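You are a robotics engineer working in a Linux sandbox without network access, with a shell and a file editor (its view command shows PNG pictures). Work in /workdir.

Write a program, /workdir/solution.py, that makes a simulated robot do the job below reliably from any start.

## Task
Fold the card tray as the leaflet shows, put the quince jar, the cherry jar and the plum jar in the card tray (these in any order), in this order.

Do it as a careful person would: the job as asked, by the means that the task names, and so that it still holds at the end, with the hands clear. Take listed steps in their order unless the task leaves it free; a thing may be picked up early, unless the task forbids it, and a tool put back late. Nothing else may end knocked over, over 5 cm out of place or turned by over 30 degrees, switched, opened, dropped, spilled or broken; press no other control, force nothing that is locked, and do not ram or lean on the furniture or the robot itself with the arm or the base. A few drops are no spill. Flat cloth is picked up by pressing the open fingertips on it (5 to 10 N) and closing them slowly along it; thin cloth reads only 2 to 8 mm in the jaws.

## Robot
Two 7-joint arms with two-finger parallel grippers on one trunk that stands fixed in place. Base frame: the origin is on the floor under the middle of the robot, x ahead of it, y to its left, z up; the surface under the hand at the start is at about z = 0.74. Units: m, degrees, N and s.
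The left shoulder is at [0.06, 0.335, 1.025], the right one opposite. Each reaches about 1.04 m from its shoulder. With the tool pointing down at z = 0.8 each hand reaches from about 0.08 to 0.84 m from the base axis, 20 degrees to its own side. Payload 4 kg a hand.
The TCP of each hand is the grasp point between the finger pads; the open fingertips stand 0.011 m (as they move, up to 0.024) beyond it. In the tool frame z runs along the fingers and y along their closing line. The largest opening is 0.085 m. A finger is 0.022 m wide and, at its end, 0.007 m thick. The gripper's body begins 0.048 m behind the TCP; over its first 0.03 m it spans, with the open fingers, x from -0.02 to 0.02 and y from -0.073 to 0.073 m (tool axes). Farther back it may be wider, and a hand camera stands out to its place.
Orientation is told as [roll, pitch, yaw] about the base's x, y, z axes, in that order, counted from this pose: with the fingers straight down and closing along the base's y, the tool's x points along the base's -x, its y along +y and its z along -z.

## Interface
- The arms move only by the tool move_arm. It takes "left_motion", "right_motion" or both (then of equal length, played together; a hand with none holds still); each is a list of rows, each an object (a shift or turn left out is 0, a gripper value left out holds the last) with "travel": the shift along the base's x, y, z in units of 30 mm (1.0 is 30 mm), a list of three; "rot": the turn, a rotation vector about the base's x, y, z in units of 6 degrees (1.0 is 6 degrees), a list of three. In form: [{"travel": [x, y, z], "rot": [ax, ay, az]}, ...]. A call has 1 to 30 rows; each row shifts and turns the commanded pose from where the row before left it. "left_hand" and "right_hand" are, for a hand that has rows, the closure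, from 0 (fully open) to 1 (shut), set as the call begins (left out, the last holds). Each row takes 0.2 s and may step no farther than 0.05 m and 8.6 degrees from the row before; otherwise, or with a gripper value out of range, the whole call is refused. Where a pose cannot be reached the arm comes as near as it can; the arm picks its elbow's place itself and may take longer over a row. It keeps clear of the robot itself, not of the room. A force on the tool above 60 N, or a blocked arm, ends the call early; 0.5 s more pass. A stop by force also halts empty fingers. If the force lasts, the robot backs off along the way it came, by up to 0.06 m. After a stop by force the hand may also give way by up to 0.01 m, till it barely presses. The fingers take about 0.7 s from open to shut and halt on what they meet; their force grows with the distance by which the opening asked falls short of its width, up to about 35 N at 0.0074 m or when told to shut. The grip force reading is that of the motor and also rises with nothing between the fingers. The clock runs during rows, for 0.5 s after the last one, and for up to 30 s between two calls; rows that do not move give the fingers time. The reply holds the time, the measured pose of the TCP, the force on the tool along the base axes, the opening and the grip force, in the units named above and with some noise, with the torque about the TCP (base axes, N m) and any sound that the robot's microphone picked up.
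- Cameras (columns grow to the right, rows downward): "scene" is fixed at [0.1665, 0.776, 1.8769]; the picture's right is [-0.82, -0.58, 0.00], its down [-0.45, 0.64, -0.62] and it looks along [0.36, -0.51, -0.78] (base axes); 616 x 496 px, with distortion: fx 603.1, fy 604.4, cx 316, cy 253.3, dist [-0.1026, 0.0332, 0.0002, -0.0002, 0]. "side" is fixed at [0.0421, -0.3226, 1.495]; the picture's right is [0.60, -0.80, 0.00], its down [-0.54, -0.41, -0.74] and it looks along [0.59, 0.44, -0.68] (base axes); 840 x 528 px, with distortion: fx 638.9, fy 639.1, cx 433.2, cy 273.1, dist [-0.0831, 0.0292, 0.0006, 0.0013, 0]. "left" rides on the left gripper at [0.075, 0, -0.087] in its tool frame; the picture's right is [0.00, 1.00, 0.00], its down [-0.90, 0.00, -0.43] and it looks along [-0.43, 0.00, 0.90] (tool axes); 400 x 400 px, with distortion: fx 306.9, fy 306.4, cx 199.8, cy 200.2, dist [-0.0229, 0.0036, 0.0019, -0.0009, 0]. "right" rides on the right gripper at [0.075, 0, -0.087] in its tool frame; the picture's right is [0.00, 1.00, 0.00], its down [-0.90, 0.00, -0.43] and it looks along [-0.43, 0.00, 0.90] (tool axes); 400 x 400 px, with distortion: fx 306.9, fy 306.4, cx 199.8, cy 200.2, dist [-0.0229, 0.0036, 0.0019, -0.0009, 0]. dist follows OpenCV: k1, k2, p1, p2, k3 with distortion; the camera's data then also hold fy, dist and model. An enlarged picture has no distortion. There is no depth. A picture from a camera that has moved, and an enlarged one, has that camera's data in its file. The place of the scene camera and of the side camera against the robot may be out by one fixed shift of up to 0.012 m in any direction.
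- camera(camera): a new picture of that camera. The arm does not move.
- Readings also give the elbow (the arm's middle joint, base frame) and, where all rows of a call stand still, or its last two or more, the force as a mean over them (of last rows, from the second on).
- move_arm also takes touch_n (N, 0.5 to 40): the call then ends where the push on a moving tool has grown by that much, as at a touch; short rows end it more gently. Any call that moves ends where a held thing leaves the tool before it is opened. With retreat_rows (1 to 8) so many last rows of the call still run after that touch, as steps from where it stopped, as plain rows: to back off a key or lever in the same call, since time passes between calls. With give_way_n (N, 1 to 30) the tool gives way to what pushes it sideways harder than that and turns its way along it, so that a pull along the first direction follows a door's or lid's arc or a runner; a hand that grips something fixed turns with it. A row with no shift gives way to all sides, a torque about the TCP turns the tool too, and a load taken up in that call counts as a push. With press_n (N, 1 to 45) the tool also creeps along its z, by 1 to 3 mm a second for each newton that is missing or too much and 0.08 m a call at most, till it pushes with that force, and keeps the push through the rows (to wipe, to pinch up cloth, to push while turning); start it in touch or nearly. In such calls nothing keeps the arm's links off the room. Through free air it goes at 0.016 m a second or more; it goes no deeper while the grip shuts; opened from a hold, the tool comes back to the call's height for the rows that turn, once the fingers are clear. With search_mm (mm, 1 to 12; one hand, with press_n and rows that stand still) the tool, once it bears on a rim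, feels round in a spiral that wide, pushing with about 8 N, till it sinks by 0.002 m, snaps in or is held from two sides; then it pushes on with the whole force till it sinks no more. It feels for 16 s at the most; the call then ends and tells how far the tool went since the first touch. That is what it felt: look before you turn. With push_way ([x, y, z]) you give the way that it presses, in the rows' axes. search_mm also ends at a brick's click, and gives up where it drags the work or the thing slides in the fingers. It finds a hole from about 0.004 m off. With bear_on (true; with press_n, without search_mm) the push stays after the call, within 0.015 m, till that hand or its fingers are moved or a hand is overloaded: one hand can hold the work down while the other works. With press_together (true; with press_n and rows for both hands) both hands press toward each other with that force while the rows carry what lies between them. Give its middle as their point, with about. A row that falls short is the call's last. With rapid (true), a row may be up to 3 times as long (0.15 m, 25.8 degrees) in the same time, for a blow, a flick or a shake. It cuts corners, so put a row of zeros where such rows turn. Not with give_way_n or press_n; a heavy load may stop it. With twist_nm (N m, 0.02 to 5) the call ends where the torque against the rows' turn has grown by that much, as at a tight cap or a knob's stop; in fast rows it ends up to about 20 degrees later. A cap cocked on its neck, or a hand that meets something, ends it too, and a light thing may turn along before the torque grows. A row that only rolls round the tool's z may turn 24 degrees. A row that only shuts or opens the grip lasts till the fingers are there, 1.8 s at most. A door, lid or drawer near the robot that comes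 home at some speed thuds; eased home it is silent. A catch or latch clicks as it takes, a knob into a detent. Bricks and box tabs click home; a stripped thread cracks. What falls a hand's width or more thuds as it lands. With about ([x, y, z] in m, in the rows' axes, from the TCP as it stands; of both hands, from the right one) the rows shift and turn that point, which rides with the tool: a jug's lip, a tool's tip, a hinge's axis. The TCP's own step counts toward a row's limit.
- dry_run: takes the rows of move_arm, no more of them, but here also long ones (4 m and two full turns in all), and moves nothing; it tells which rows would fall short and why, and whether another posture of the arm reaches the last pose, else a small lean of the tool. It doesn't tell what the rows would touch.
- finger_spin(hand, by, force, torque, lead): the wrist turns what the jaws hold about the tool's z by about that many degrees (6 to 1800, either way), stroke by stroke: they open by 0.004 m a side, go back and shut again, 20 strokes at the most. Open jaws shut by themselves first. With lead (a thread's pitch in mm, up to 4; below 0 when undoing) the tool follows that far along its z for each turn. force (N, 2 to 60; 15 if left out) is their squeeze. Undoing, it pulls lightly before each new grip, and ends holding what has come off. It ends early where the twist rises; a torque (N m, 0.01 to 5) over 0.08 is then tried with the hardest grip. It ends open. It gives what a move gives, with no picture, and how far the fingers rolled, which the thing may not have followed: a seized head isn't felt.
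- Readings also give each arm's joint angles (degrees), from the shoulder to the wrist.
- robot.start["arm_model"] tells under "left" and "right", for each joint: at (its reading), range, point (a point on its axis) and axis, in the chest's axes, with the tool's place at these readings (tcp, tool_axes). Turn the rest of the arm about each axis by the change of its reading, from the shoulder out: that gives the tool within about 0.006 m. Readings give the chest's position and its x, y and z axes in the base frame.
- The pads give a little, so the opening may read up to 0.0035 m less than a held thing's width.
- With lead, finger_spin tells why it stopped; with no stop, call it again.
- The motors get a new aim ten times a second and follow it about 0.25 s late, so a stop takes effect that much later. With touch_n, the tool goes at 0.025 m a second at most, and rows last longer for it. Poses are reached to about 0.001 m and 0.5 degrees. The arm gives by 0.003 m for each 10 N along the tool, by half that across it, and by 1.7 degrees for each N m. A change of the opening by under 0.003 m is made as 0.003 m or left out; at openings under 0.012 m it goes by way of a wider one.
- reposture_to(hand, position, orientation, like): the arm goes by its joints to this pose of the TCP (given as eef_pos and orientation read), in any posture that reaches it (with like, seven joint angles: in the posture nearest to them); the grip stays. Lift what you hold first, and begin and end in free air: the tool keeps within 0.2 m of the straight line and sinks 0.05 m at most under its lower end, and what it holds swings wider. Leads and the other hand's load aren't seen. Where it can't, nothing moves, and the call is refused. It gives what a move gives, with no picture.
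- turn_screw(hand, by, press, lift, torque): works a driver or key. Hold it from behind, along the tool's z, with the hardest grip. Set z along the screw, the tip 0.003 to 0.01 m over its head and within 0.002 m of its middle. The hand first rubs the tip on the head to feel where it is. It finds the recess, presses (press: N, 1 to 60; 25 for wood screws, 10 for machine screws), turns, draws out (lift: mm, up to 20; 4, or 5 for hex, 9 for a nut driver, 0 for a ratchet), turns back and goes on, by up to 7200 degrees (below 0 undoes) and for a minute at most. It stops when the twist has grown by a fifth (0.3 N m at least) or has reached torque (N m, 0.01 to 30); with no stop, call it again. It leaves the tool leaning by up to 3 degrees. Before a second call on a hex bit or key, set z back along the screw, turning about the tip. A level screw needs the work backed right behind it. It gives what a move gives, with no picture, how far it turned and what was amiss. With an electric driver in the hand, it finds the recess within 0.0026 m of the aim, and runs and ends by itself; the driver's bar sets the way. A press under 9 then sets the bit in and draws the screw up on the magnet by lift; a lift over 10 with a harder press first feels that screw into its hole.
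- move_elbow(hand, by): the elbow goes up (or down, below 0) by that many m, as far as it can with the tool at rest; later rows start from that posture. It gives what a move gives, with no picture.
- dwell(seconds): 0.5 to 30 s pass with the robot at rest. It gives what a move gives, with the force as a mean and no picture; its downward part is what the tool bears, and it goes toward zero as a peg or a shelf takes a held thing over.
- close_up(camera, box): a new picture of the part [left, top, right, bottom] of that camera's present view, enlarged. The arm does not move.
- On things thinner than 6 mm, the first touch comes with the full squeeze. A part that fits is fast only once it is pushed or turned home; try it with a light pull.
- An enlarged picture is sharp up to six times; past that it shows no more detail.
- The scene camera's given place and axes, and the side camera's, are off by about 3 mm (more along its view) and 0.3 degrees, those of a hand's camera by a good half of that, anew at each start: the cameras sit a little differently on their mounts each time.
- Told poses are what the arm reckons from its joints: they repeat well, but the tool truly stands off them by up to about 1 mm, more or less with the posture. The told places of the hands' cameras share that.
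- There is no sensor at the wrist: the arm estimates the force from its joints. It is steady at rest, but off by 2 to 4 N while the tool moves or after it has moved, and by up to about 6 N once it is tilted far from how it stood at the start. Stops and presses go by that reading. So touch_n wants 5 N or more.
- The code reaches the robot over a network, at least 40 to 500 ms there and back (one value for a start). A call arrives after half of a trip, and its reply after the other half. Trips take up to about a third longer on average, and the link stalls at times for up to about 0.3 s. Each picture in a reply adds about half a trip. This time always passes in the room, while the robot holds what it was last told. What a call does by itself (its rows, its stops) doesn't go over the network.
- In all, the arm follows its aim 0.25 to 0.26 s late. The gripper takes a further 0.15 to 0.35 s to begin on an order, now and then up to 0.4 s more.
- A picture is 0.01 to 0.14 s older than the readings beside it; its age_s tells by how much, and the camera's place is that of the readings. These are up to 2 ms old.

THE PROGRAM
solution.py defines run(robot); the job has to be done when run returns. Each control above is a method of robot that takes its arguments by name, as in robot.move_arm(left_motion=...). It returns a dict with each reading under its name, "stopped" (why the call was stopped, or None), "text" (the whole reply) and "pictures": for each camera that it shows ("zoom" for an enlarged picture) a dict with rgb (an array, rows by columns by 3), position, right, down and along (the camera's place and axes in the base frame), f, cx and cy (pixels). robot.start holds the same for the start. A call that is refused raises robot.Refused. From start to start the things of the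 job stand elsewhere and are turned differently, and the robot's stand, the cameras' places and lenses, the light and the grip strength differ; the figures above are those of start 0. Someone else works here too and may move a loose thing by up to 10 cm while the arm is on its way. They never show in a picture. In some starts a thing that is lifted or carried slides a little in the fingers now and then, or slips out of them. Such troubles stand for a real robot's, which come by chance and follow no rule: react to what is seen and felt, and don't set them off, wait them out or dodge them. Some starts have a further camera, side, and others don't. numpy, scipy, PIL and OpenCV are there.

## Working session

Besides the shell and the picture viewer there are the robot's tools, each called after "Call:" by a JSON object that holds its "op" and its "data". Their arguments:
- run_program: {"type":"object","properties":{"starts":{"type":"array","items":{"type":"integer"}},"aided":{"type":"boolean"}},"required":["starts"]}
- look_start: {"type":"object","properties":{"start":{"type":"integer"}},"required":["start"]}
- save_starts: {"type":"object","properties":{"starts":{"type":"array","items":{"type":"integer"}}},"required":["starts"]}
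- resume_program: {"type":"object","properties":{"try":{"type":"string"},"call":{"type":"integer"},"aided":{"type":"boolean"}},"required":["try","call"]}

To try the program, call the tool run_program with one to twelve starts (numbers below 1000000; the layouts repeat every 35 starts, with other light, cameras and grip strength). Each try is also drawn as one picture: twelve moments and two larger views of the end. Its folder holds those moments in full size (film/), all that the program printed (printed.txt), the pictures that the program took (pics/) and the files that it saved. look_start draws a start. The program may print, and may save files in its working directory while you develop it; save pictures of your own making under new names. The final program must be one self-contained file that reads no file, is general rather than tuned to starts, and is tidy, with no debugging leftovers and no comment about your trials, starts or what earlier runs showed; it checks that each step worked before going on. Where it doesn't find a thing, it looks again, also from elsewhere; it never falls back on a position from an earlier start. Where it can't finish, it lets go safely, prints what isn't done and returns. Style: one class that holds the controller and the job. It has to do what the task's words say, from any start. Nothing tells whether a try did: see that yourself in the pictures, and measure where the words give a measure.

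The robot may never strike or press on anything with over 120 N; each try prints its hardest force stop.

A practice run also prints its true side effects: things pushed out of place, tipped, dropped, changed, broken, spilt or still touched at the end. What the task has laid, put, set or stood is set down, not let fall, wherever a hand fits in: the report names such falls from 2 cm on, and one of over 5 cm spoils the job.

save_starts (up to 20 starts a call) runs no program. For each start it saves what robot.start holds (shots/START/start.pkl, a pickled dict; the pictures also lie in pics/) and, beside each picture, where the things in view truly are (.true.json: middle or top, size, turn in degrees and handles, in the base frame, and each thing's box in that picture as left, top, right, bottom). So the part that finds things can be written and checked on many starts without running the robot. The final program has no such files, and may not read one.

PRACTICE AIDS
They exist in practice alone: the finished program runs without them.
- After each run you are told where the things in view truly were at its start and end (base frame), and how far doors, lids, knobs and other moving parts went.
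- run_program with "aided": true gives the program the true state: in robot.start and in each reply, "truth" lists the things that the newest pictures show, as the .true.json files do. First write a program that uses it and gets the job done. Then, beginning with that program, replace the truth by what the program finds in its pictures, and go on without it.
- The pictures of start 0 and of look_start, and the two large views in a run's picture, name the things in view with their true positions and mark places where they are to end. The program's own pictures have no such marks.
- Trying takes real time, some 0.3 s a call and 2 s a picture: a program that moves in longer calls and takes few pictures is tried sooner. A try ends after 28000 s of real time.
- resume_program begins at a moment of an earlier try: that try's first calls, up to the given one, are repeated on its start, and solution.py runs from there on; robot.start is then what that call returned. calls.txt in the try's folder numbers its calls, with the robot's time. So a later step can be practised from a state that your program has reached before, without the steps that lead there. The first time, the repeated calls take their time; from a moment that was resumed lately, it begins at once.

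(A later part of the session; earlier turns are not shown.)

Call:
{"op": "run_program", "data": {"starts": [1,3,6], "aided": true}}

```text
start 1: the program ran to its end; ended at 2150 s after 760 calls; force stops 0; side effects: harvest cherry was dropped, not set down; cherry jar was let fall 6 cm into its place; picture: runs/055_start1/film.png
truly, at the start (base frame, m): card tray middle [0.614, -0.018, 0.741], turned 65.0 degrees; quince jar middle [0.593, 0.339, 0.776], turned 22.0 degrees; card tray inside top [0.61, -0.016, 0.743], turned 65.0 degrees; cherry jar middle [0.619, -0.319, 0.776], turned -16.0 degrees; plum jar middle [0.749, -0.3, 0.776], turned 88.0 degrees; card tray right back ear middle [0.59, 0.159, 0.741], turned to 0.0 degrees (shut 90.0, open 0.0); card tray left inner wall middle [0.518, -0.22, 0.741], turned to 0.0 degrees (shut 90.0, open 0.0); card tray left wall top middle [0.532, -0.189, 0.741], turned to 0.0 degrees (shut 90.0, open 0.0); card tray back wall middle [0.525, 0.024, 0.741], turned to 0.0 degrees (shut 90.0, open 0.0); card tray left outer wall middle [0.547, -0.158, 0.741], turned to 0.0 degrees (shut 90.0, open 0.0); card tray right outer wall middle [0.68, 0.123, 0.741], turned to 0.0 degrees (shut 90.0, open 0.0); card tray left back ear middle [0.462, -0.112, 0.741], turned to 0.0 degrees (shut 90.0, open 0.0); card tray right wall top middle [0.695, 0.154, 0.741], turned to 0.0 degrees (shut 90.0, open 0.0); card tray left front ear middle [0.637, -0.194, 0.741], turned to 0.0 degrees (shut 90.0, open 0.0); card tray right inner wall middle [0.709, 0.185, 0.741], turned to 0.0 degrees (shut 90.0, open 0.0); card tray right front ear middle [0.765, 0.077, 0.741], turned to 0.0 degrees (shut 90.0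, open 0.0)
truly, at the end (base frame, m): card tray middle [0.566, 0.07, 0.741], turned 90.0 degrees; quince jar middle [0.568, 0.144, 0.779], turned 51.0 degrees; card tray inside top [0.562, 0.07, 0.743], turned 90.0 degrees; cherry jar middle [0.62, -0.431, 0.767], turned 2.0 degrees; plum jar middle [0.568, 0.071, 0.779], turned 59.0 degrees; card tray left wall top middle [0.566, -0.05, 0.804], turned to 93.7 degrees (shut 90.0, open 0.0); card tray right wall top middle [0.566, 0.191, 0.804], turned to 93.8 degrees (shut 90.0, open 0.0); card tray left back ear middle [0.53, -0.05, 0.772], turned to 89.6 degrees (shut 90.0, open 0.0); card tray left outer wall middle [0.566, -0.053, 0.773], turned to 89.6 degrees (shut 90.0, open 0.0); card tray right back ear middle [0.529, 0.19, 0.772], turned to 89.6 degrees (shut 90.0, open 0.0); card tray left inner wall middle [0.566, -0.046, 0.773], turned to 85.6 degrees (shut 90.0, open 0.0); card tray right outer wall middle [0.566, 0.194, 0.773], turned to 89.6 degrees (shut 90.0, open 0.0); card tray right inner wall middle [0.566, 0.187, 0.773], turned to 85.6 degrees (shut 90.0, open 0.0); card tray left front ear middle [0.603, -0.05, 0.772], turned to 89.6 degrees (shut 90.0, open 0.0); card tray right front ear middle [0.603, 0.191, 0.772], turned to 89.6 degrees (shut 90.0, open 0.0); card tray back wall middle [0.5, 0.07, 0.773], turned to 90.2 degrees (shut 90.0, open 0.0)
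truly, parts that move: card tray right back ear turns from 90 (shut) to 0 (open) degrees: 0 at the start, -0.1 to 130.2 on the way, 89.6 at the end; card tray left inner wall turns from 90 (shut) to 0 (open) degrees: 0 at the start, 0 to 109.8 on the way, 85.6 at the end; card tray left wall top turns from 90 (shut) to 0 (open) degrees: 0 at the start, -0.6 to 98.5 on the way, 93.7 at the end; card tray back wall turns from 90 (shut) to 0 (open) degrees: 0 at the start, 0 to 134.1 on the way, 90.2 at the end; card tray left outer wall turns from 90 (shut) to 0 (open) degrees: 0 at the start, 0 to 92.4 on the way, 89.6 at the end; card tray right outer wall turns from 90 (shut) to 0 (open) degrees: 0 at the start, 0 to 91.2 on the way, 89.6 at the end; card tray left back ear turns from 90 (shut) to 0 (open) degrees: 0 at the start, -0.1 to 132 on the way, 89.6 at the end; card tray right wall top turns from 90 (shut) to 0 (open) degrees: 0 at the start, -0.4 to 98.5 on the way, 93.8 at the end
Could not put the cherry jar in the tray a move was stopped: stopped in row 7 (right hand): the held thing left the tool; the commanded pose is now the measured one
Could not look the table over the table's edge, the blank or a jar is not to be found
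Could not look the table over the table's edge, the blank or a jar is not to be found
Could not look the table over the table's edge, the blank or a jar is not to be found
Could not look the table over the table's edge, the blank or a jar is not to be found
Could not look the table over the table's edge, the blank or a jar is not to be found
Could not look the table over the table's edge, the blank or a jar is not to be found
Could not look the table over the table's edge, the blank or a jar is not to be found
Could not look the table over the table's edge, the blank or a jar is not to be found
Could not look the table over the table's edge, the blank or a jar is not to be found
Could not look the table over the table's edge, the blank or a jar is not to be found
Could not look the table over the table's edge, the blank or a jar is not to be found
Not done, nor anything after it: look the table over

start 3: the program ran to its end; ended at 832 s after 395 calls; force stops 0; side effects: none; picture: runs/055_start3/film.png
truly, at the start (base frame, m): card tray middle [0.646, -0.155, 0.741], turned -78.0 degrees; quince jar middle [0.518, 0.135, 0.776], turned -6.0 degrees; card tray inside top [0.65, -0.154, 0.743], turned -78.0 degrees; cherry jar middle [0.581, -0.517, 0.776], turned -112.0 degrees; plum jar middle [0.737, -0.451, 0.776], turned 128.0 degrees; card tray right front ear middle [0.583, -0.321, 0.741], turned to 0.0 degrees (shut 90.0, open 0.0); card tray right inner wall middle [0.693, -0.374, 0.741], turned to 0.0 degrees (shut 90.0, open 0.0); card tray right wall top middle [0.686, -0.34, 0.741], turned to 0.0 degrees (shut 90.0, open 0.0); card tray right outer wall middle [0.678, -0.306, 0.741], turned to 0.0 degrees (shut 90.0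, open 0.0); card tray left front ear middle [0.521, -0.028, 0.741], turned to 0.0 degrees (shut 90.0, open 0.0); card tray left inner wall middle [0.6, 0.065, 0.741], turned to 0.0 degrees (shut 90.0, open 0.0); card tray left wall top middle [0.607, 0.031, 0.741], turned to 0.0 degrees (shut 90.0, open 0.0); card tray left outer wall middle [0.614, -0.003, 0.741], turned to 0.0 degrees (shut 90.0, open 0.0); card tray right back ear middle [0.772, -0.281, 0.741], turned to 0.0 degrees (shut 90.0, open 0.0); card tray front wall middle [0.55, -0.175, 0.741], turned to 0.0 degrees (shut 90.0, open 0.0); card tray left back ear middle [0.71, 0.012, 0.741], turned to 0.0 degrees (shut 90.0, open 0.0)
truly, at the end (base frame, m): card tray middle [0.565, 0.068, 0.741], turned -91.0 degrees; quince jar middle [0.569, 0.141, 0.779], turned 24.0 degrees; card tray inside top [0.569, 0.068, 0.743], turned -91.0 degrees; cherry jar middle [0.569, -0.001, 0.779], turned -142.0 degrees; plum jar middle [0.568, 0.071, 0.779], turned 99.0 degrees; card tray right wall top middle [0.563, -0.052, 0.804], turned to 94.7 degrees (shut 90.0, open 0.0); card tray left wall top middle [0.566, 0.189, 0.804], turned to 94.3 degrees (shut 90.0, open 0.0); card tray right front ear middle [0.526, -0.051, 0.772], turned to 89.6 degrees (shut 90.0, open 0.0); card tray right outer wall middle [0.563, -0.055, 0.773], turned to 89.6 degrees (shut 90.0, open 0.0); card tray right inner wall middle [0.563, -0.048, 0.773], turned to 84.6 degrees (shut 90.0, open 0.0); card tray left front ear middle [0.529, 0.189, 0.772], turned to 89.6 degrees (shut 90.0, open 0.0); card tray left outer wall middle [0.566, 0.192, 0.773], turned to 89.6 degrees (shut 90.0, open 0.0); card tray left inner wall middle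 [0.566, 0.185, 0.773], turned to 85.0 degrees (shut 90.0, open 0.0); card tray right back ear middle [0.6, -0.052, 0.772], turned to 89.6 degrees (shut 90.0, open 0.0); card tray left back ear middle [0.603, 0.188, 0.772], turned to 89.6 degrees (shut 90.0, open 0.0); card tray front wall middle [0.498, 0.069, 0.773], turned to 89.4 degrees (shut 90.0, open 0.0)
truly, parts that move: card tray right front ear turns from 90 (shut) to 0 (open) degrees: 0 at the start, -0.4 to 127.9 on the way, 89.6 at the end; card tray right inner wall turns from 90 (shut) to 0 (open) degrees: 0 at the start, 0 to 101 on the way, 84.6 at the end; card tray right wall top turns from 90 (shut) to 0 (open) degrees: 0 at the start, 0 to 98.5 on the way, 94.7 at the end; card tray right outer wall turns from 90 (shut) to 0 (open) degrees: 0 at the start, 0 to 91.9 on the way, 89.6 at the end; card tray left front ear turns from 90 (shut) to 0 (open) degrees: 0 at the start, -0.4 to 128.9 on the way, 89.6 at the end; card tray left inner wall turns from 90 (shut) to 0 (open) degrees: 0 at the start, 0 to 103.1 on the way, 85 at the end; card tray left wall top turns from 90 (shut) to 0 (open) degrees: 0 at the start, -0.3 to 94.9 on the way, 94.3 at the end; card tray left outer wall turns from 90 (shut) to 0 (open) degrees: 0 at the start, 0 to 91.3 on the way, 89.6 at the end

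start 6: the program ran to its end; ended at 856 s after 376 calls; force stops 0; side effects: none; picture: runs/055_start6/film.png
truly, at the start (base frame, m): card tray middle [0.53, -0.079, 0.741], turned -95.0 degrees; quince jar middle [0.368, 0.153, 0.776], turned 95.0 degrees; card tray inside top [0.534, -0.079, 0.743], turned -95.0 degrees; cherry jar middle [0.365, -0.442, 0.776], turned 163.0 degrees; plum jar middle [0.649, -0.503, 0.776], turned -61.0 degrees; card tray left front ear middle [0.447, 0.079, 0.741], turned to 0.0 degrees (shut 90.0, open 0.0); card tray left outer wall middle [0.544, 0.075, 0.741], turned to 0.0 degrees (shut 90.0, open 0.0); card tray left wall top middle [0.547, 0.11, 0.741], turned to 0.0 degrees (shut 90.0, open 0.0); card tray front wall middle [0.432, -0.07, 0.741], turned to 0.0 degrees (shut 90.0, open 0.0); card tray left inner wall middle [0.55, 0.144, 0.741], turned to 0.0 degrees (shut 90.0, open 0.0); card tray left back ear middle [0.64, 0.061, 0.741], turned to 0.0 degrees (shut 90.0, open 0.0); card tray back wall middle [0.627, -0.088, 0.741], turned to 0.0 degrees (shut 90.0, open 0.0); card tray right front ear middle [0.42, -0.219, 0.741], turned to 0.0 degrees (shut 90.0, open 0.0); card tray right outer wall middle [0.515, -0.233, 0.741], turned to 0.0 degrees (shut 90.0, open 0.0); card tray right inner wall middle [0.509, -0.302, 0.741], turned to 0.0 degrees (shut 90.0, open 0.0); card tray right wall top middle [0.512, -0.268, 0.741], turned to 0.0 degrees (shut 90.0, open 0.0)
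truly, at the end (base frame, m): card tray middle [0.419, 0.071, 0.741], turned -92.0 degrees; quince jar middle [0.422, 0.143, 0.779], turned 123.0 degrees; card tray inside top [0.423, 0.071, 0.743], turned -92.0 degrees; cherry jar middle [0.422, 0.074, 0.779], turned 132.0 degrees; plum jar middle [0.419, -0.001, 0.779], turned -93.0 degrees; card tray right wall top middle [0.415, -0.049, 0.804], turned to 92.7 degrees (shut 90.0, open 0.0); card tray left wall top middle [0.422, 0.191, 0.804], turned to 91.3 degrees (shut 90.0, open 0.0); card tray right front ear middle [0.378, -0.048, 0.772], turned to 89.6 degrees (shut 90.0, open 0.0); card tray right outer wall middle [0.415, -0.053, 0.773], turned to 89.6 degrees (shut 90.0, open 0.0); card tray left front ear middle [0.386, 0.192, 0.772], turned to 89.6 degrees (shut 90.0, open 0.0); card tray left outer wall middle [0.422, 0.194, 0.773], turned to 89.6 degrees (shut 90.0, open 0.0); card tray right inner wall middle [0.415, -0.045, 0.773], turned to 86.6 degrees (shut 90.0, open 0.0); card tray left inner wall middle [0.422, 0.187, 0.773], turned to 88.1 degrees (shut 90.0, open 0.0); card tray right back ear middle [0.451, -0.05, 0.772], turned to 89.6 degrees (shut 90.0, open 0.0); card tray left back ear middle [0.459, 0.19, 0.772], turned to 89.6 degrees (shut 90.0, open 0.0); card tray front wall middle [0.352, 0.073, 0.773], turned to 90.1 degrees (shut 90.0, open 0.0)
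truly, parts that move: card tray left front ear turns from 90 (shut) to 0 (open) degrees: 0 at the start, 0 to 129.8 on the way, 89.6 at the end; card tray left outer wall turns from 90 (shut) to 0 (open) degrees: 0 at the start, 0 to 92.3 on the way, 89.6 at the end; card tray left wall top turns from 90 (shut) to 0 (open) degrees: 0 at the start, -0.3 to 92.3 on the way, 91.3 at the end; card tray front wall turns from 90 (shut) to 0 (open) degrees: 0 at the start, -0.1 to 133.4 on the way, 90.1 at the end; card tray left inner wall turns from 90 (shut) to 0 (open) degrees: 0 at the start, 0 to 110.3 on the way, 88.1 at the end; card tray left back ear turns from 90 (shut) to 0 (open) degrees: 0 at the start, -0.4 to 130.8 on the way, 89.6 at the end; card tray back wall turns from 90 (shut) to 0 (open) degrees: 0 at the start, 0 to 134.3 on the way, 90.2 at the end; card tray right front ear turns from 90 (shut) to 0 (open) degrees: 0 at the start, 0 to 129.2 on the way, 89.6 at the end
```

```bash
cd /workdir; S='s/NW=.*RI=[0-9]+\??//'; W=260 ./lg 055_start1 '.' | grep -B9 -A12 "FAIL.*cherry" | sed -E "$S" | cut -c1-170; W=260 ./lg 055 'set_down|load_jar|park_jar' | sed -E "$S" | cut -c1-110
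```

```text
[382] look L(-70,180,270.4) F(1,1,2)  |-1,-5,1 a0 
FIT True mis0.0009 0.3s [566.6 68.8 0.1] err(0.6,-1.2,0.1) /86
STEP 383 t=810/2058 put the cherry jar in the tray edge 449.0 q[568.1 143.5] c[615.6 -360.6] p[569.3 68 ]
[384] stand_by L(-40,219,169.5) F(2,2,3)  |-1,1,1 a0 
[385] near_jar R(49,-430,125.6) F(-1,-2,0) w85  |-1,1,1 a0 
[387] near_jar R(49,-429,87.1) F(0,0,0) w85  |-1,1,1 a0 
[389] near_jar R(48,-428,36.6) F(0,0,1) w85  |-1,1,1 a0 
[391] take_jar R(49,-429,28.0) F(0,0,0) w53  |-1,1,1 a0 
[392] load_jar R(45,-400,121.0) F(-1,-1,-1) w43  |-1,1,1 a0 cz-9t90 row 7 (right hand): LEFT
FAIL 392 put the cherry jar in the tray a move was stopped: stopped in row 7 (right hand): the held thing left the tool; the commanded pose is now the measured one
[393] stand_by L(-41,220,169.5) F(2,2,2)  |-1,1,1 a0 cz-9t90 
[394] rise R(45,-400,149.5) F(-1,-1,0)  |-1,1,1 a0 cz-9t90 
[395] stand_by R(-41,-221,168.6) F(-2,-1,1)  |-1,1,1 a0 cz-9t90 
STEP 395 t=829/2087 look the table over edge 449.0 q[568.1 143.5] c[616.6 -360.5] p[569.3 68 ] cherry TILT 90
[396] rise R(-40,-222,239.8) F(-1,-1,-1)  |-1,1,1 a0 cz-9t90 
[398] rise L(-40,220,240.3) F(1,1,2)  |-1,1,1 a0 cz-9t90 
[400] survey L(-177,103,320.5) F(0,1,2) R(-178,-238,320.1) F(-2,-1,0)  |-1,1,1 a0 cz-9t90 
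[403] survey L(24,102,320.1) F(0,1,2) R(23,-239,320.3) F(-1,-1,-1)  |-1,1,1 a0 cz-9t90 
[406] survey L(24,341,320.0) F(0,0,2) R(22,-478,320.3) F(-2,1,0)  |-1,1,1 a0 cz-9t90 
FIT True mis0.0054 40.4s [567.9 77.1 0.1] err(1.9,7.1,0.1) /86
[409] survey L(52,224,319.9) F(0,1,2) R(51,-376,319.6) F(1,0,2)  |-2,-7,1 a0 cz-9t90 
[412] survey L(31,34,320.4) F(1,2,2) R(31,-188,319.7) F(-2,0,-1)  |-2,-7,1 a0 cz-9t90 
## 055_start1
[20] park_jar L(-129,383,49.2) F(1,1,-3) w54 |1,-1,1 a1 qz21t0 
[21] set_down L(-130,383,28.3) F(-1,0,-1) w54 |1,-1,1 a1 row 8 (left hand): touch
[34] park_jar R(154,-308,48.7) F(-1,-1,-3) w53 |1,-1,1 a1 cz21t0 
[35] set_down R(154,-308,27.4) F(-1,-1,-1) w53 |1,-1,1 a1 row 8 (right hand): touch
[342] park_jar R(163,-375,50.4) F(-1,0,-2) w54  |-1,-5,2 a0 pz22t0 
[343] set_down R(164,-374,28.4) F(-1,0,1) w54  |-1,-5,2 a0 row 8 (right hand): touch
[356] load_jar R(0,0,121.2) F(-2,0,-4) w54  |-1,-5,2 a0 pz92t0 
[357] set_down R(0,0,31.7) F(-2,-2,-4) w54  |-1,-5,1 a0 row 25 (right hand): touch
[374] load_jar L(0,71,122.4) F(1,2,-2) w54  |-1,-5,1 a0 qz94t0 
[375] set_down L(1,71,31.8) F(1,0,0) w54  |-1,-5,1 a0 row 25 (left hand): touch
[392] load_jar R(45,-400,121.0) F(-1,-1,-1) w43  |-1,1,1 a0 cz-9t90 row 7 (right hand): LEFT
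## 055_start3
[21] park_jar L(127,522,48.7) F(-1,2,-3) w54 |-2,-1,1 a0 qz21t0 
[22] set_down L(127,523,27.6) F(0,0,-2) w54 |-2,-1,1 a0 row 8 (left hand): touch
[332] park_jar R(158,-521,49.9) F(-1,-1,-4) w53  |-3,-3,2 a-1 pz22t0 
[333] set_down R(159,-521,28.2) F(-2,0,-2) w53  |-3,-3,2 a-1 row 8 (right hand): touch
[346] load_jar R(17,-55,122.6) F(-1,0,-3) w53  |-3,-3,2 a-1 pz95t0 
[347] load_jar R(0,1,121.3) F(0,-1,-3) w53  |-3,-3,2 a-1 pz94t0 
[348] set_down R(0,1,30.3) F(-2,-3,-3) w53  |-3,-3,1 a-1 row 25 (right hand): touch
[365] load_jar L(0,72,122.7) F(2,2,-3) w54  |-3,-3,1 a0 qz94t0 
[366] set_down L(0,71,31.2) F(1,2,-2) w54  |-3,-3,1 a0 row 25 (left hand): touch
[383] load_jar R(2,-89,121.2) F(-1,-2,-3) w54  |-3,1,1 a-1 cz93t0 
[384] load_jar R(2,-70,121.4) F(-1,0,-4) w54  |-3,1,1 a-1 cz94t0 
[385] set_down R(2,-69,30.9) F(-2,-2,-2) w54  |-3,1,1 a-1 row 25 (right hand): touch
## 055_start6
[21] park_jar L(-58,460,50.0) F(-1,-1,-3) w54 |1,0,1 a0 qz22t0 
[22] set_down L(-58,459,27.9) F(-2,-1,-1) w54 |1,0,1 a0 row 8 (left hand): touch
[327] load_jar R(-1,-20,121.4) F(0,-2,-2) w54  |-2,-2,1 a-1 cz94t0 
[328] load_jar R(1,0,121.4) F(0,-2,-2) w54  |-2,-2,1 a-1 cz94t0 
[329] set_down R(1,0,30.9) F(0,0,-3) w54  |-2,-2,1 a-1 row 25 (right hand): touch
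[346] load_jar L(-1,70,122.2) F(-2,1,-3) w54  |-2,-2,1 a0 qz94t0 
[347] set_down L(-1,70,31.6) F(-1,-1,-2) w54  |-2,-2,1 a0 row 25 (left hand): touch
[364] load_jar R(28,-123,121.6) F(-1,0,0) w54  |-1,2,1 a0 pz94t0 
[365] load_jar R(1,-70,121.6) F(1,-1,-3) w54  |-1,2,1 a0 pz94t0 
[366] set_down R(1,-69,30.8) F(-2,1,-2) w54  |-1,2,1 a0 row 25 (right hand): touch
```

```bash
cd /workdir; ls runs/055_start1/pics | grep "^40.*png" | tr '\n' ' '; python3 - <<'EOF'
import cv2,glob,numpy as np
fs=[f for f in sorted(glob.glob('/workdir/runs/055_start1/pics/4[01]*right.png'))][:6]
cv2.imwrite('/workdir/view/s.png',np.vstack([np.hstack([cv2.imread(f) for f in fs[i:i+3]]) for i in (0,3)]))
EOF
```

```text
400_right.png 402_right.png 404_right.png 
```

View /workdir/view/s.png

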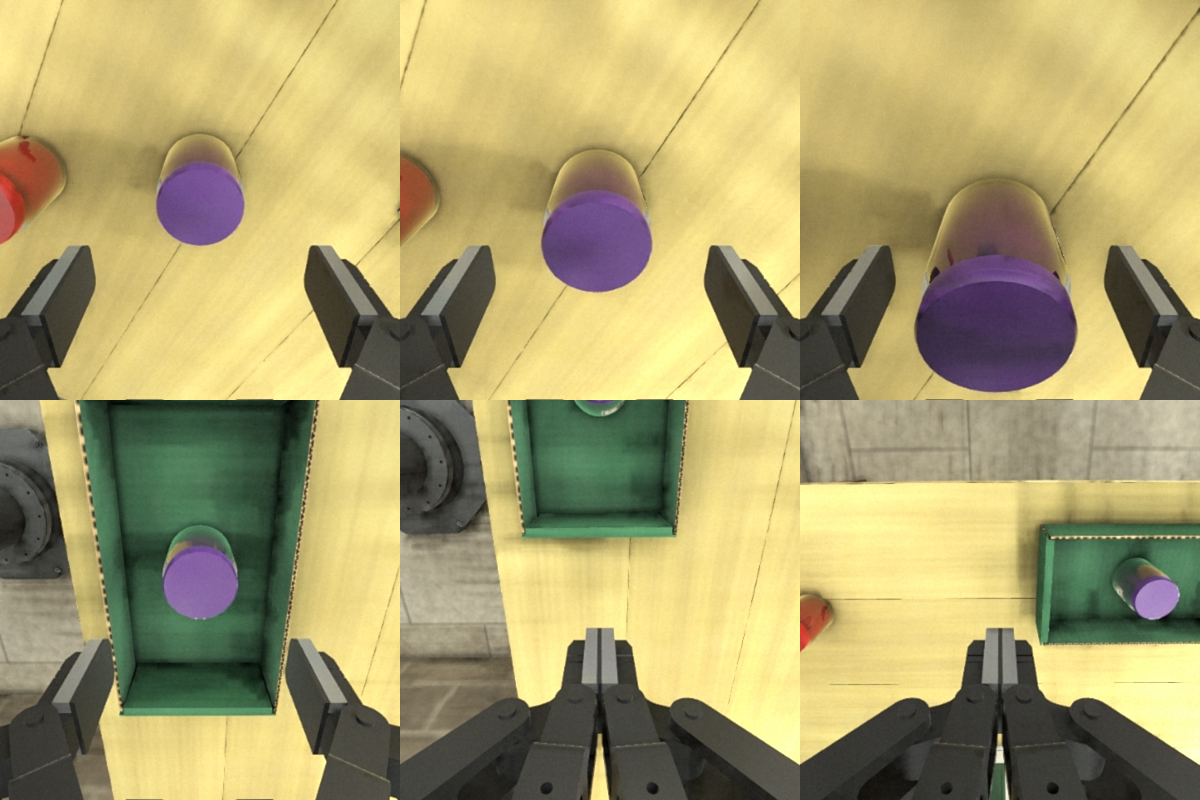

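```bash
cd /workdir; ls; wc -l src/*.py; cat src/00_head.py src/20_arms.py
```

```text
__pycache__
dev
geo.py
last.sh
lg
lg.sh
pics
runs
shots
solution.py
src
start0
view
   77 src/00_head.py
  130 src/20_arms.py
  375 src/30_vision.py
  273 src/40_fold.py
  185 src/50_jars.py
  140 src/60_job.py
 1180 total
"""Fold a roll-end card tray from its flat blank and stand three jars in it.

Lengths are millimetres and angles degrees. Places are given in the base frame's x and y, with
heights counted from the table. The tray's own axes run across it (away from the robot) and
along it; each hand works at the end on its own side. "near" and "far" are -1 and 1 across.

The card springs back, so each crease is bent well past square while the other hand holds the
blank down. A jointed model of the blank, fitted to the hand cameras' pictures, tells where the
blank lies and how far each crease stands.
"""
import re

import cv2
import numpy as np
from scipy import ndimage
from scipy.spatial.transform import Rotation

SIDE = {"left": 1, "right": -1}
OTHER = {"left": "right", "right": "left"}
NEAR, FAR = -1, 1
TABLE_TOP = np.array([0.0, 0.0, 740.0])

TOOL_DOWN = np.diag([-1.0, 1.0, -1.0])
FULL_OPEN = 85.0
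WRIST_TO_TIP = 335.0
WRIST_REACH = 712.0
EASY_POSTURE = [-10, 28, -45, 82, 20, 80, 100]
JOINT_STIFFNESS = np.array([1500, 1000, 900, 1600, 400, 400, 1500])
HAND_OUTLINE = np.array([[0, 55, 0], [0, -55, 0], [0, 73, -70], [0, -73, -70], [-53, 25, -110], [-53, -25, -110],
                         [97, 25, -110], [97, -25, -110], [-50, 0, -230], [0, 50, -230], [0, -50, -230]])

CARD = 2.8
WALL_CREASE, WALL_HEIGHT, EAR_CREASE = 66.5, 63.5, 120.0
OUTER_CREASE, TOP_CREASE, INNER_CREASE, FLAP_END = 123.3, 186.3, 193.1, 254.0
CREASES = ("wall", "ear", "outer", "top", "inner")
EAR_OUTLINE = [(127.7, 120), (126.3, 155), (112, 181.5), (69.7, 181.5), (69.7, 120)]
WORK_FROM_EDGE, WORK_ASIDE = 116.0, 70.0

JAR_RADIUS, JAR_HEIGHT, LID_RADIUS, GRIP_HEIGHT = 27.0, 72.0, 24.0, 48.0
JAR_PITCH = 70.0
JARS = ("quince", "cherry", "plum")

MAP_CELL = 2.0
MAP = np.stack(np.meshgrid(np.arange(200, 1000, MAP_CELL), np.arange(-800, 800, MAP_CELL), indexing="ij"), -1)


def turn(axis, angle):
    return Rotation.from_euler(axis, angle, degrees=True).as_matrix()


def cos_sin(angle):
    return np.cos(np.radians(angle)), np.sin(np.radians(angle))


class TrayJob:
    def __init__(self, robot):
        self.robot = robot
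        self.reply = robot.start
        self.aim = {hand: self.pose(hand) for hand in SIDE}
        self.clicks = 0
        self.holds = {}
        self.held_at = None
        self.carrying = None
        self.taken_from = None
        self.table_colour = {}
        self.panels = self.blank_panels()
        self.state = {name: 0.0 for panel in self.panels for _, _, name in panel["hinges"]}
        self.state.update({name: 0.0 for name in ("x", "y", "yaw")})
        self.state.update({("mount", hand, index): 0.0 for hand in SIDE for index in range(6)})
        self.jars = {}
        self.locked = set()
        self.lost = True
        self.calibrated = False
        self.table_edge = None
        self.clearance = None
        self.bare = None

    # ------------------------------------------------------------------ arms

    def pose(self, hand):
        """The measured TCP pose as (position, rotation)."""
        angles = self.reply[hand + "_orientation"]
        return np.array(self.reply[hand + "_eef_pos"]) * 1000 - TABLE_TOP, turn("xyz", angles) @ TOOL_DOWN

    def opening(self, hand):
        return self.reply[hand + "_grip_width"] * 1000

    def force(self, hand):
        return np.array(self.reply[hand + "_contact_force"])

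    @staticmethod
    def finger_length(width):
        """How far the fingertips stand beyond the TCP at this opening."""
        return np.interp(width, [0, 20, 40, 60, 75, 85], [24.7, 24.4, 22.7, 19.2, 15.2, 11.7])

    def fingertip(self, hand):
        position, rotation = self.pose(hand)
        return position + rotation[:, 2] * self.finger_length(self.opening(hand))

    def tip_at(self, point, rotation, width=0.0, offset=0.0):
        """The TCP pose that puts the fingertips, or a point offset along their closing line, there."""
        return np.asarray(point) - rotation @ [0, offset, self.finger_length(width)], rotation

    def loaded(self, hand, pose, push, width=0.0):
        """The pose to command so that the yielding arm stands at this pose while it pushes so."""
        model = self.robot.start["arm_model"][hand]
        changes = np.radians(np.array(self.reply[hand + "_joint angles"]) - model["at"])
        spin, shift, points, axes = np.eye(3), np.zeros(3), [], []
        for point, axis, change in zip(np.array(model["point"]), np.array(model["axis"]), changes):
            points.append(spin @ point + shift)
            axes.append(spin @ axis)
            joint = Rotation.from_rotvec(axis * change).as_matrix()
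            spin, shift = spin @ joint, shift + spin @ (point - joint @ point)
        arms = spin @ model["tcp"] + shift - np.array(points)
        jacobian = np.vstack([np.cross(axes, arms).T, np.transpose(axes)])
        position, rotation = pose
        along, force = rotation[:, 2], -np.asarray(push, float)
        torque = np.cross(along * self.finger_length(width) / 1000, force)
        give = jacobian @ (jacobian.T @ np.r_[force, torque] / JOINT_STIFFNESS)
        sag = give[:3] * 1000 + 0.11 * force + 0.15 * along * (along @ force)
        return position - sag, Rotation.from_rotvec(-give[3:] - 0.008 * torque).as_matrix() @ rotation

    @staticmethod
    def subdivide(start, waypoints, step):
        """Poses from start through the waypoints, close enough together to be one row each."""
        route = []
        for goal in waypoints:
            shift = goal[0] - start[0]
            spin = Rotation.from_matrix(goal[1] @ start[1].T).as_rotvec()
            count = int(np.ceil(max(np.linalg.norm(shift) / step, np.degrees(np.linalg.norm(spin)) / 8, 1)))
            for part in np.arange(1, count + 1) / count:
                route.append((start[0] + shift * part, Rotation.from_rotvec(spin * part).as_matrix() @ start[1]))
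            start = goal
        return route

    def send(self, routes, widths, touch):
        """One move_arm call along these routes; returns why it stopped, if it did."""
        call = {} if touch is None else {"touch_n": touch}
        for hand, route in routes.items():
            rows = []
            for position, rotation in route:
                spin = Rotation.from_matrix(rotation @ self.aim[hand][1].T).as_rotvec()
                rows.append({"travel": ((position - self.aim[hand][0]) / 30).tolist(),
                             "rot": (np.degrees(spin) / 6).tolist()})
                self.aim[hand] = position, rotation
            call[hand + "_motion"] = rows
            if hand in widths:
                call[hand + "_hand"] = float(np.clip(1 - widths[hand] / FULL_OPEN, 0, 1))
        self.reply = self.robot.move_arm(**call)
        self.clicks += " ".join(re.findall(r"heard:.*", self.reply["text"])).count("click")
        if self.reply["stopped"]:
            self.settle(*SIDE)
        for hand in routes:
            if hand + " hand out of reach" in self.reply["text"]:
                self.settle(hand)
                raise RuntimeError(f"the {hand} hand fell short of a pose")
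        return self.reply["stopped"]

    def move(self, paths, step=40.0, widths=None, pause=0, touch=None):
        """Lead the hands through their waypoints together; True if a touch ended the move.

        A stop lets both arms go slack. Where it only means that springy card has left the
        fingers, the move goes on and the other hand takes up its hold again.
        """
        widths = widths or {}
        paths = {**{hand: [self.aim[hand]] for hand in widths}, **paths}
        before = dict(self.aim)
        routes = {hand: self.subdivide(self.aim[hand], path, step) for hand, path in paths.items()}
        length = max(map(len, routes.values())) + pause
        routes = {hand: route + route[-1:] * (length - len(route)) for hand, route in routes.items()}
        for _ in range(length + 5):
            stop = self.send({hand: route[:30] for hand, route in routes.items()}, widths, touch)
            if not stop:
                routes = {hand: route[30:] for hand, route in routes.items()}
                if not any(routes.values()):
                    return False
            elif "left the tool" in stop and not self.carrying:
                row = re.search(r"row (\d+)", stop)
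                done = min(int(row.group(1)) if row else 30, max(map(len, routes.values()))) - 1
                rest = {hand: routes[hand][done:] if hand in routes else [before[hand]] for hand in SIDE}
                routes = {hand: self.subdivide(self.aim[hand], path, 45) for hand, path in rest.items()}
                length = max(map(len, routes.values())) + 1
                routes = {hand: route + route[-1:] * (length - len(route)) for hand, route in routes.items()}
            elif touch is not None and "as much as was asked" in stop:
                return True
            else:
                raise RuntimeError("a move was stopped: " + stop)
        raise RuntimeError("a move kept being stopped")

    def go(self, hand, *waypoints, step=40.0, width=None, pause=0, touch=None):
        widths = None if width is None else {hand: width}
        return self.move({hand: list(waypoints)} if waypoints else {}, step, widths, pause, touch)

    def take_posture(self):
        """Bring both arms, elbows out, to the posture in which the wrists have most room to turn."""
        for hand in sorted(SIDE, key=lambda hand: SIDE[hand] * self.aim[hand][0][1]):
            position, rotation = self.upright(hand, 470, SIDE[hand] * 280, 280, 45)
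            self.rise(hand, height=240)
            self.reply = self.robot.reposture_to(hand=hand, position=((position + TABLE_TOP) / 1000).tolist(),
                                                 orientation=[0, 0, SIDE[hand] * 45], like=EASY_POSTURE)
            self.settle(hand)

    def settle(self, *hands):
        """Take the measured poses of hands that bear no load as the commanded ones."""
        for hand in hands:
            self.aim[hand] = self.pose(hand)
```

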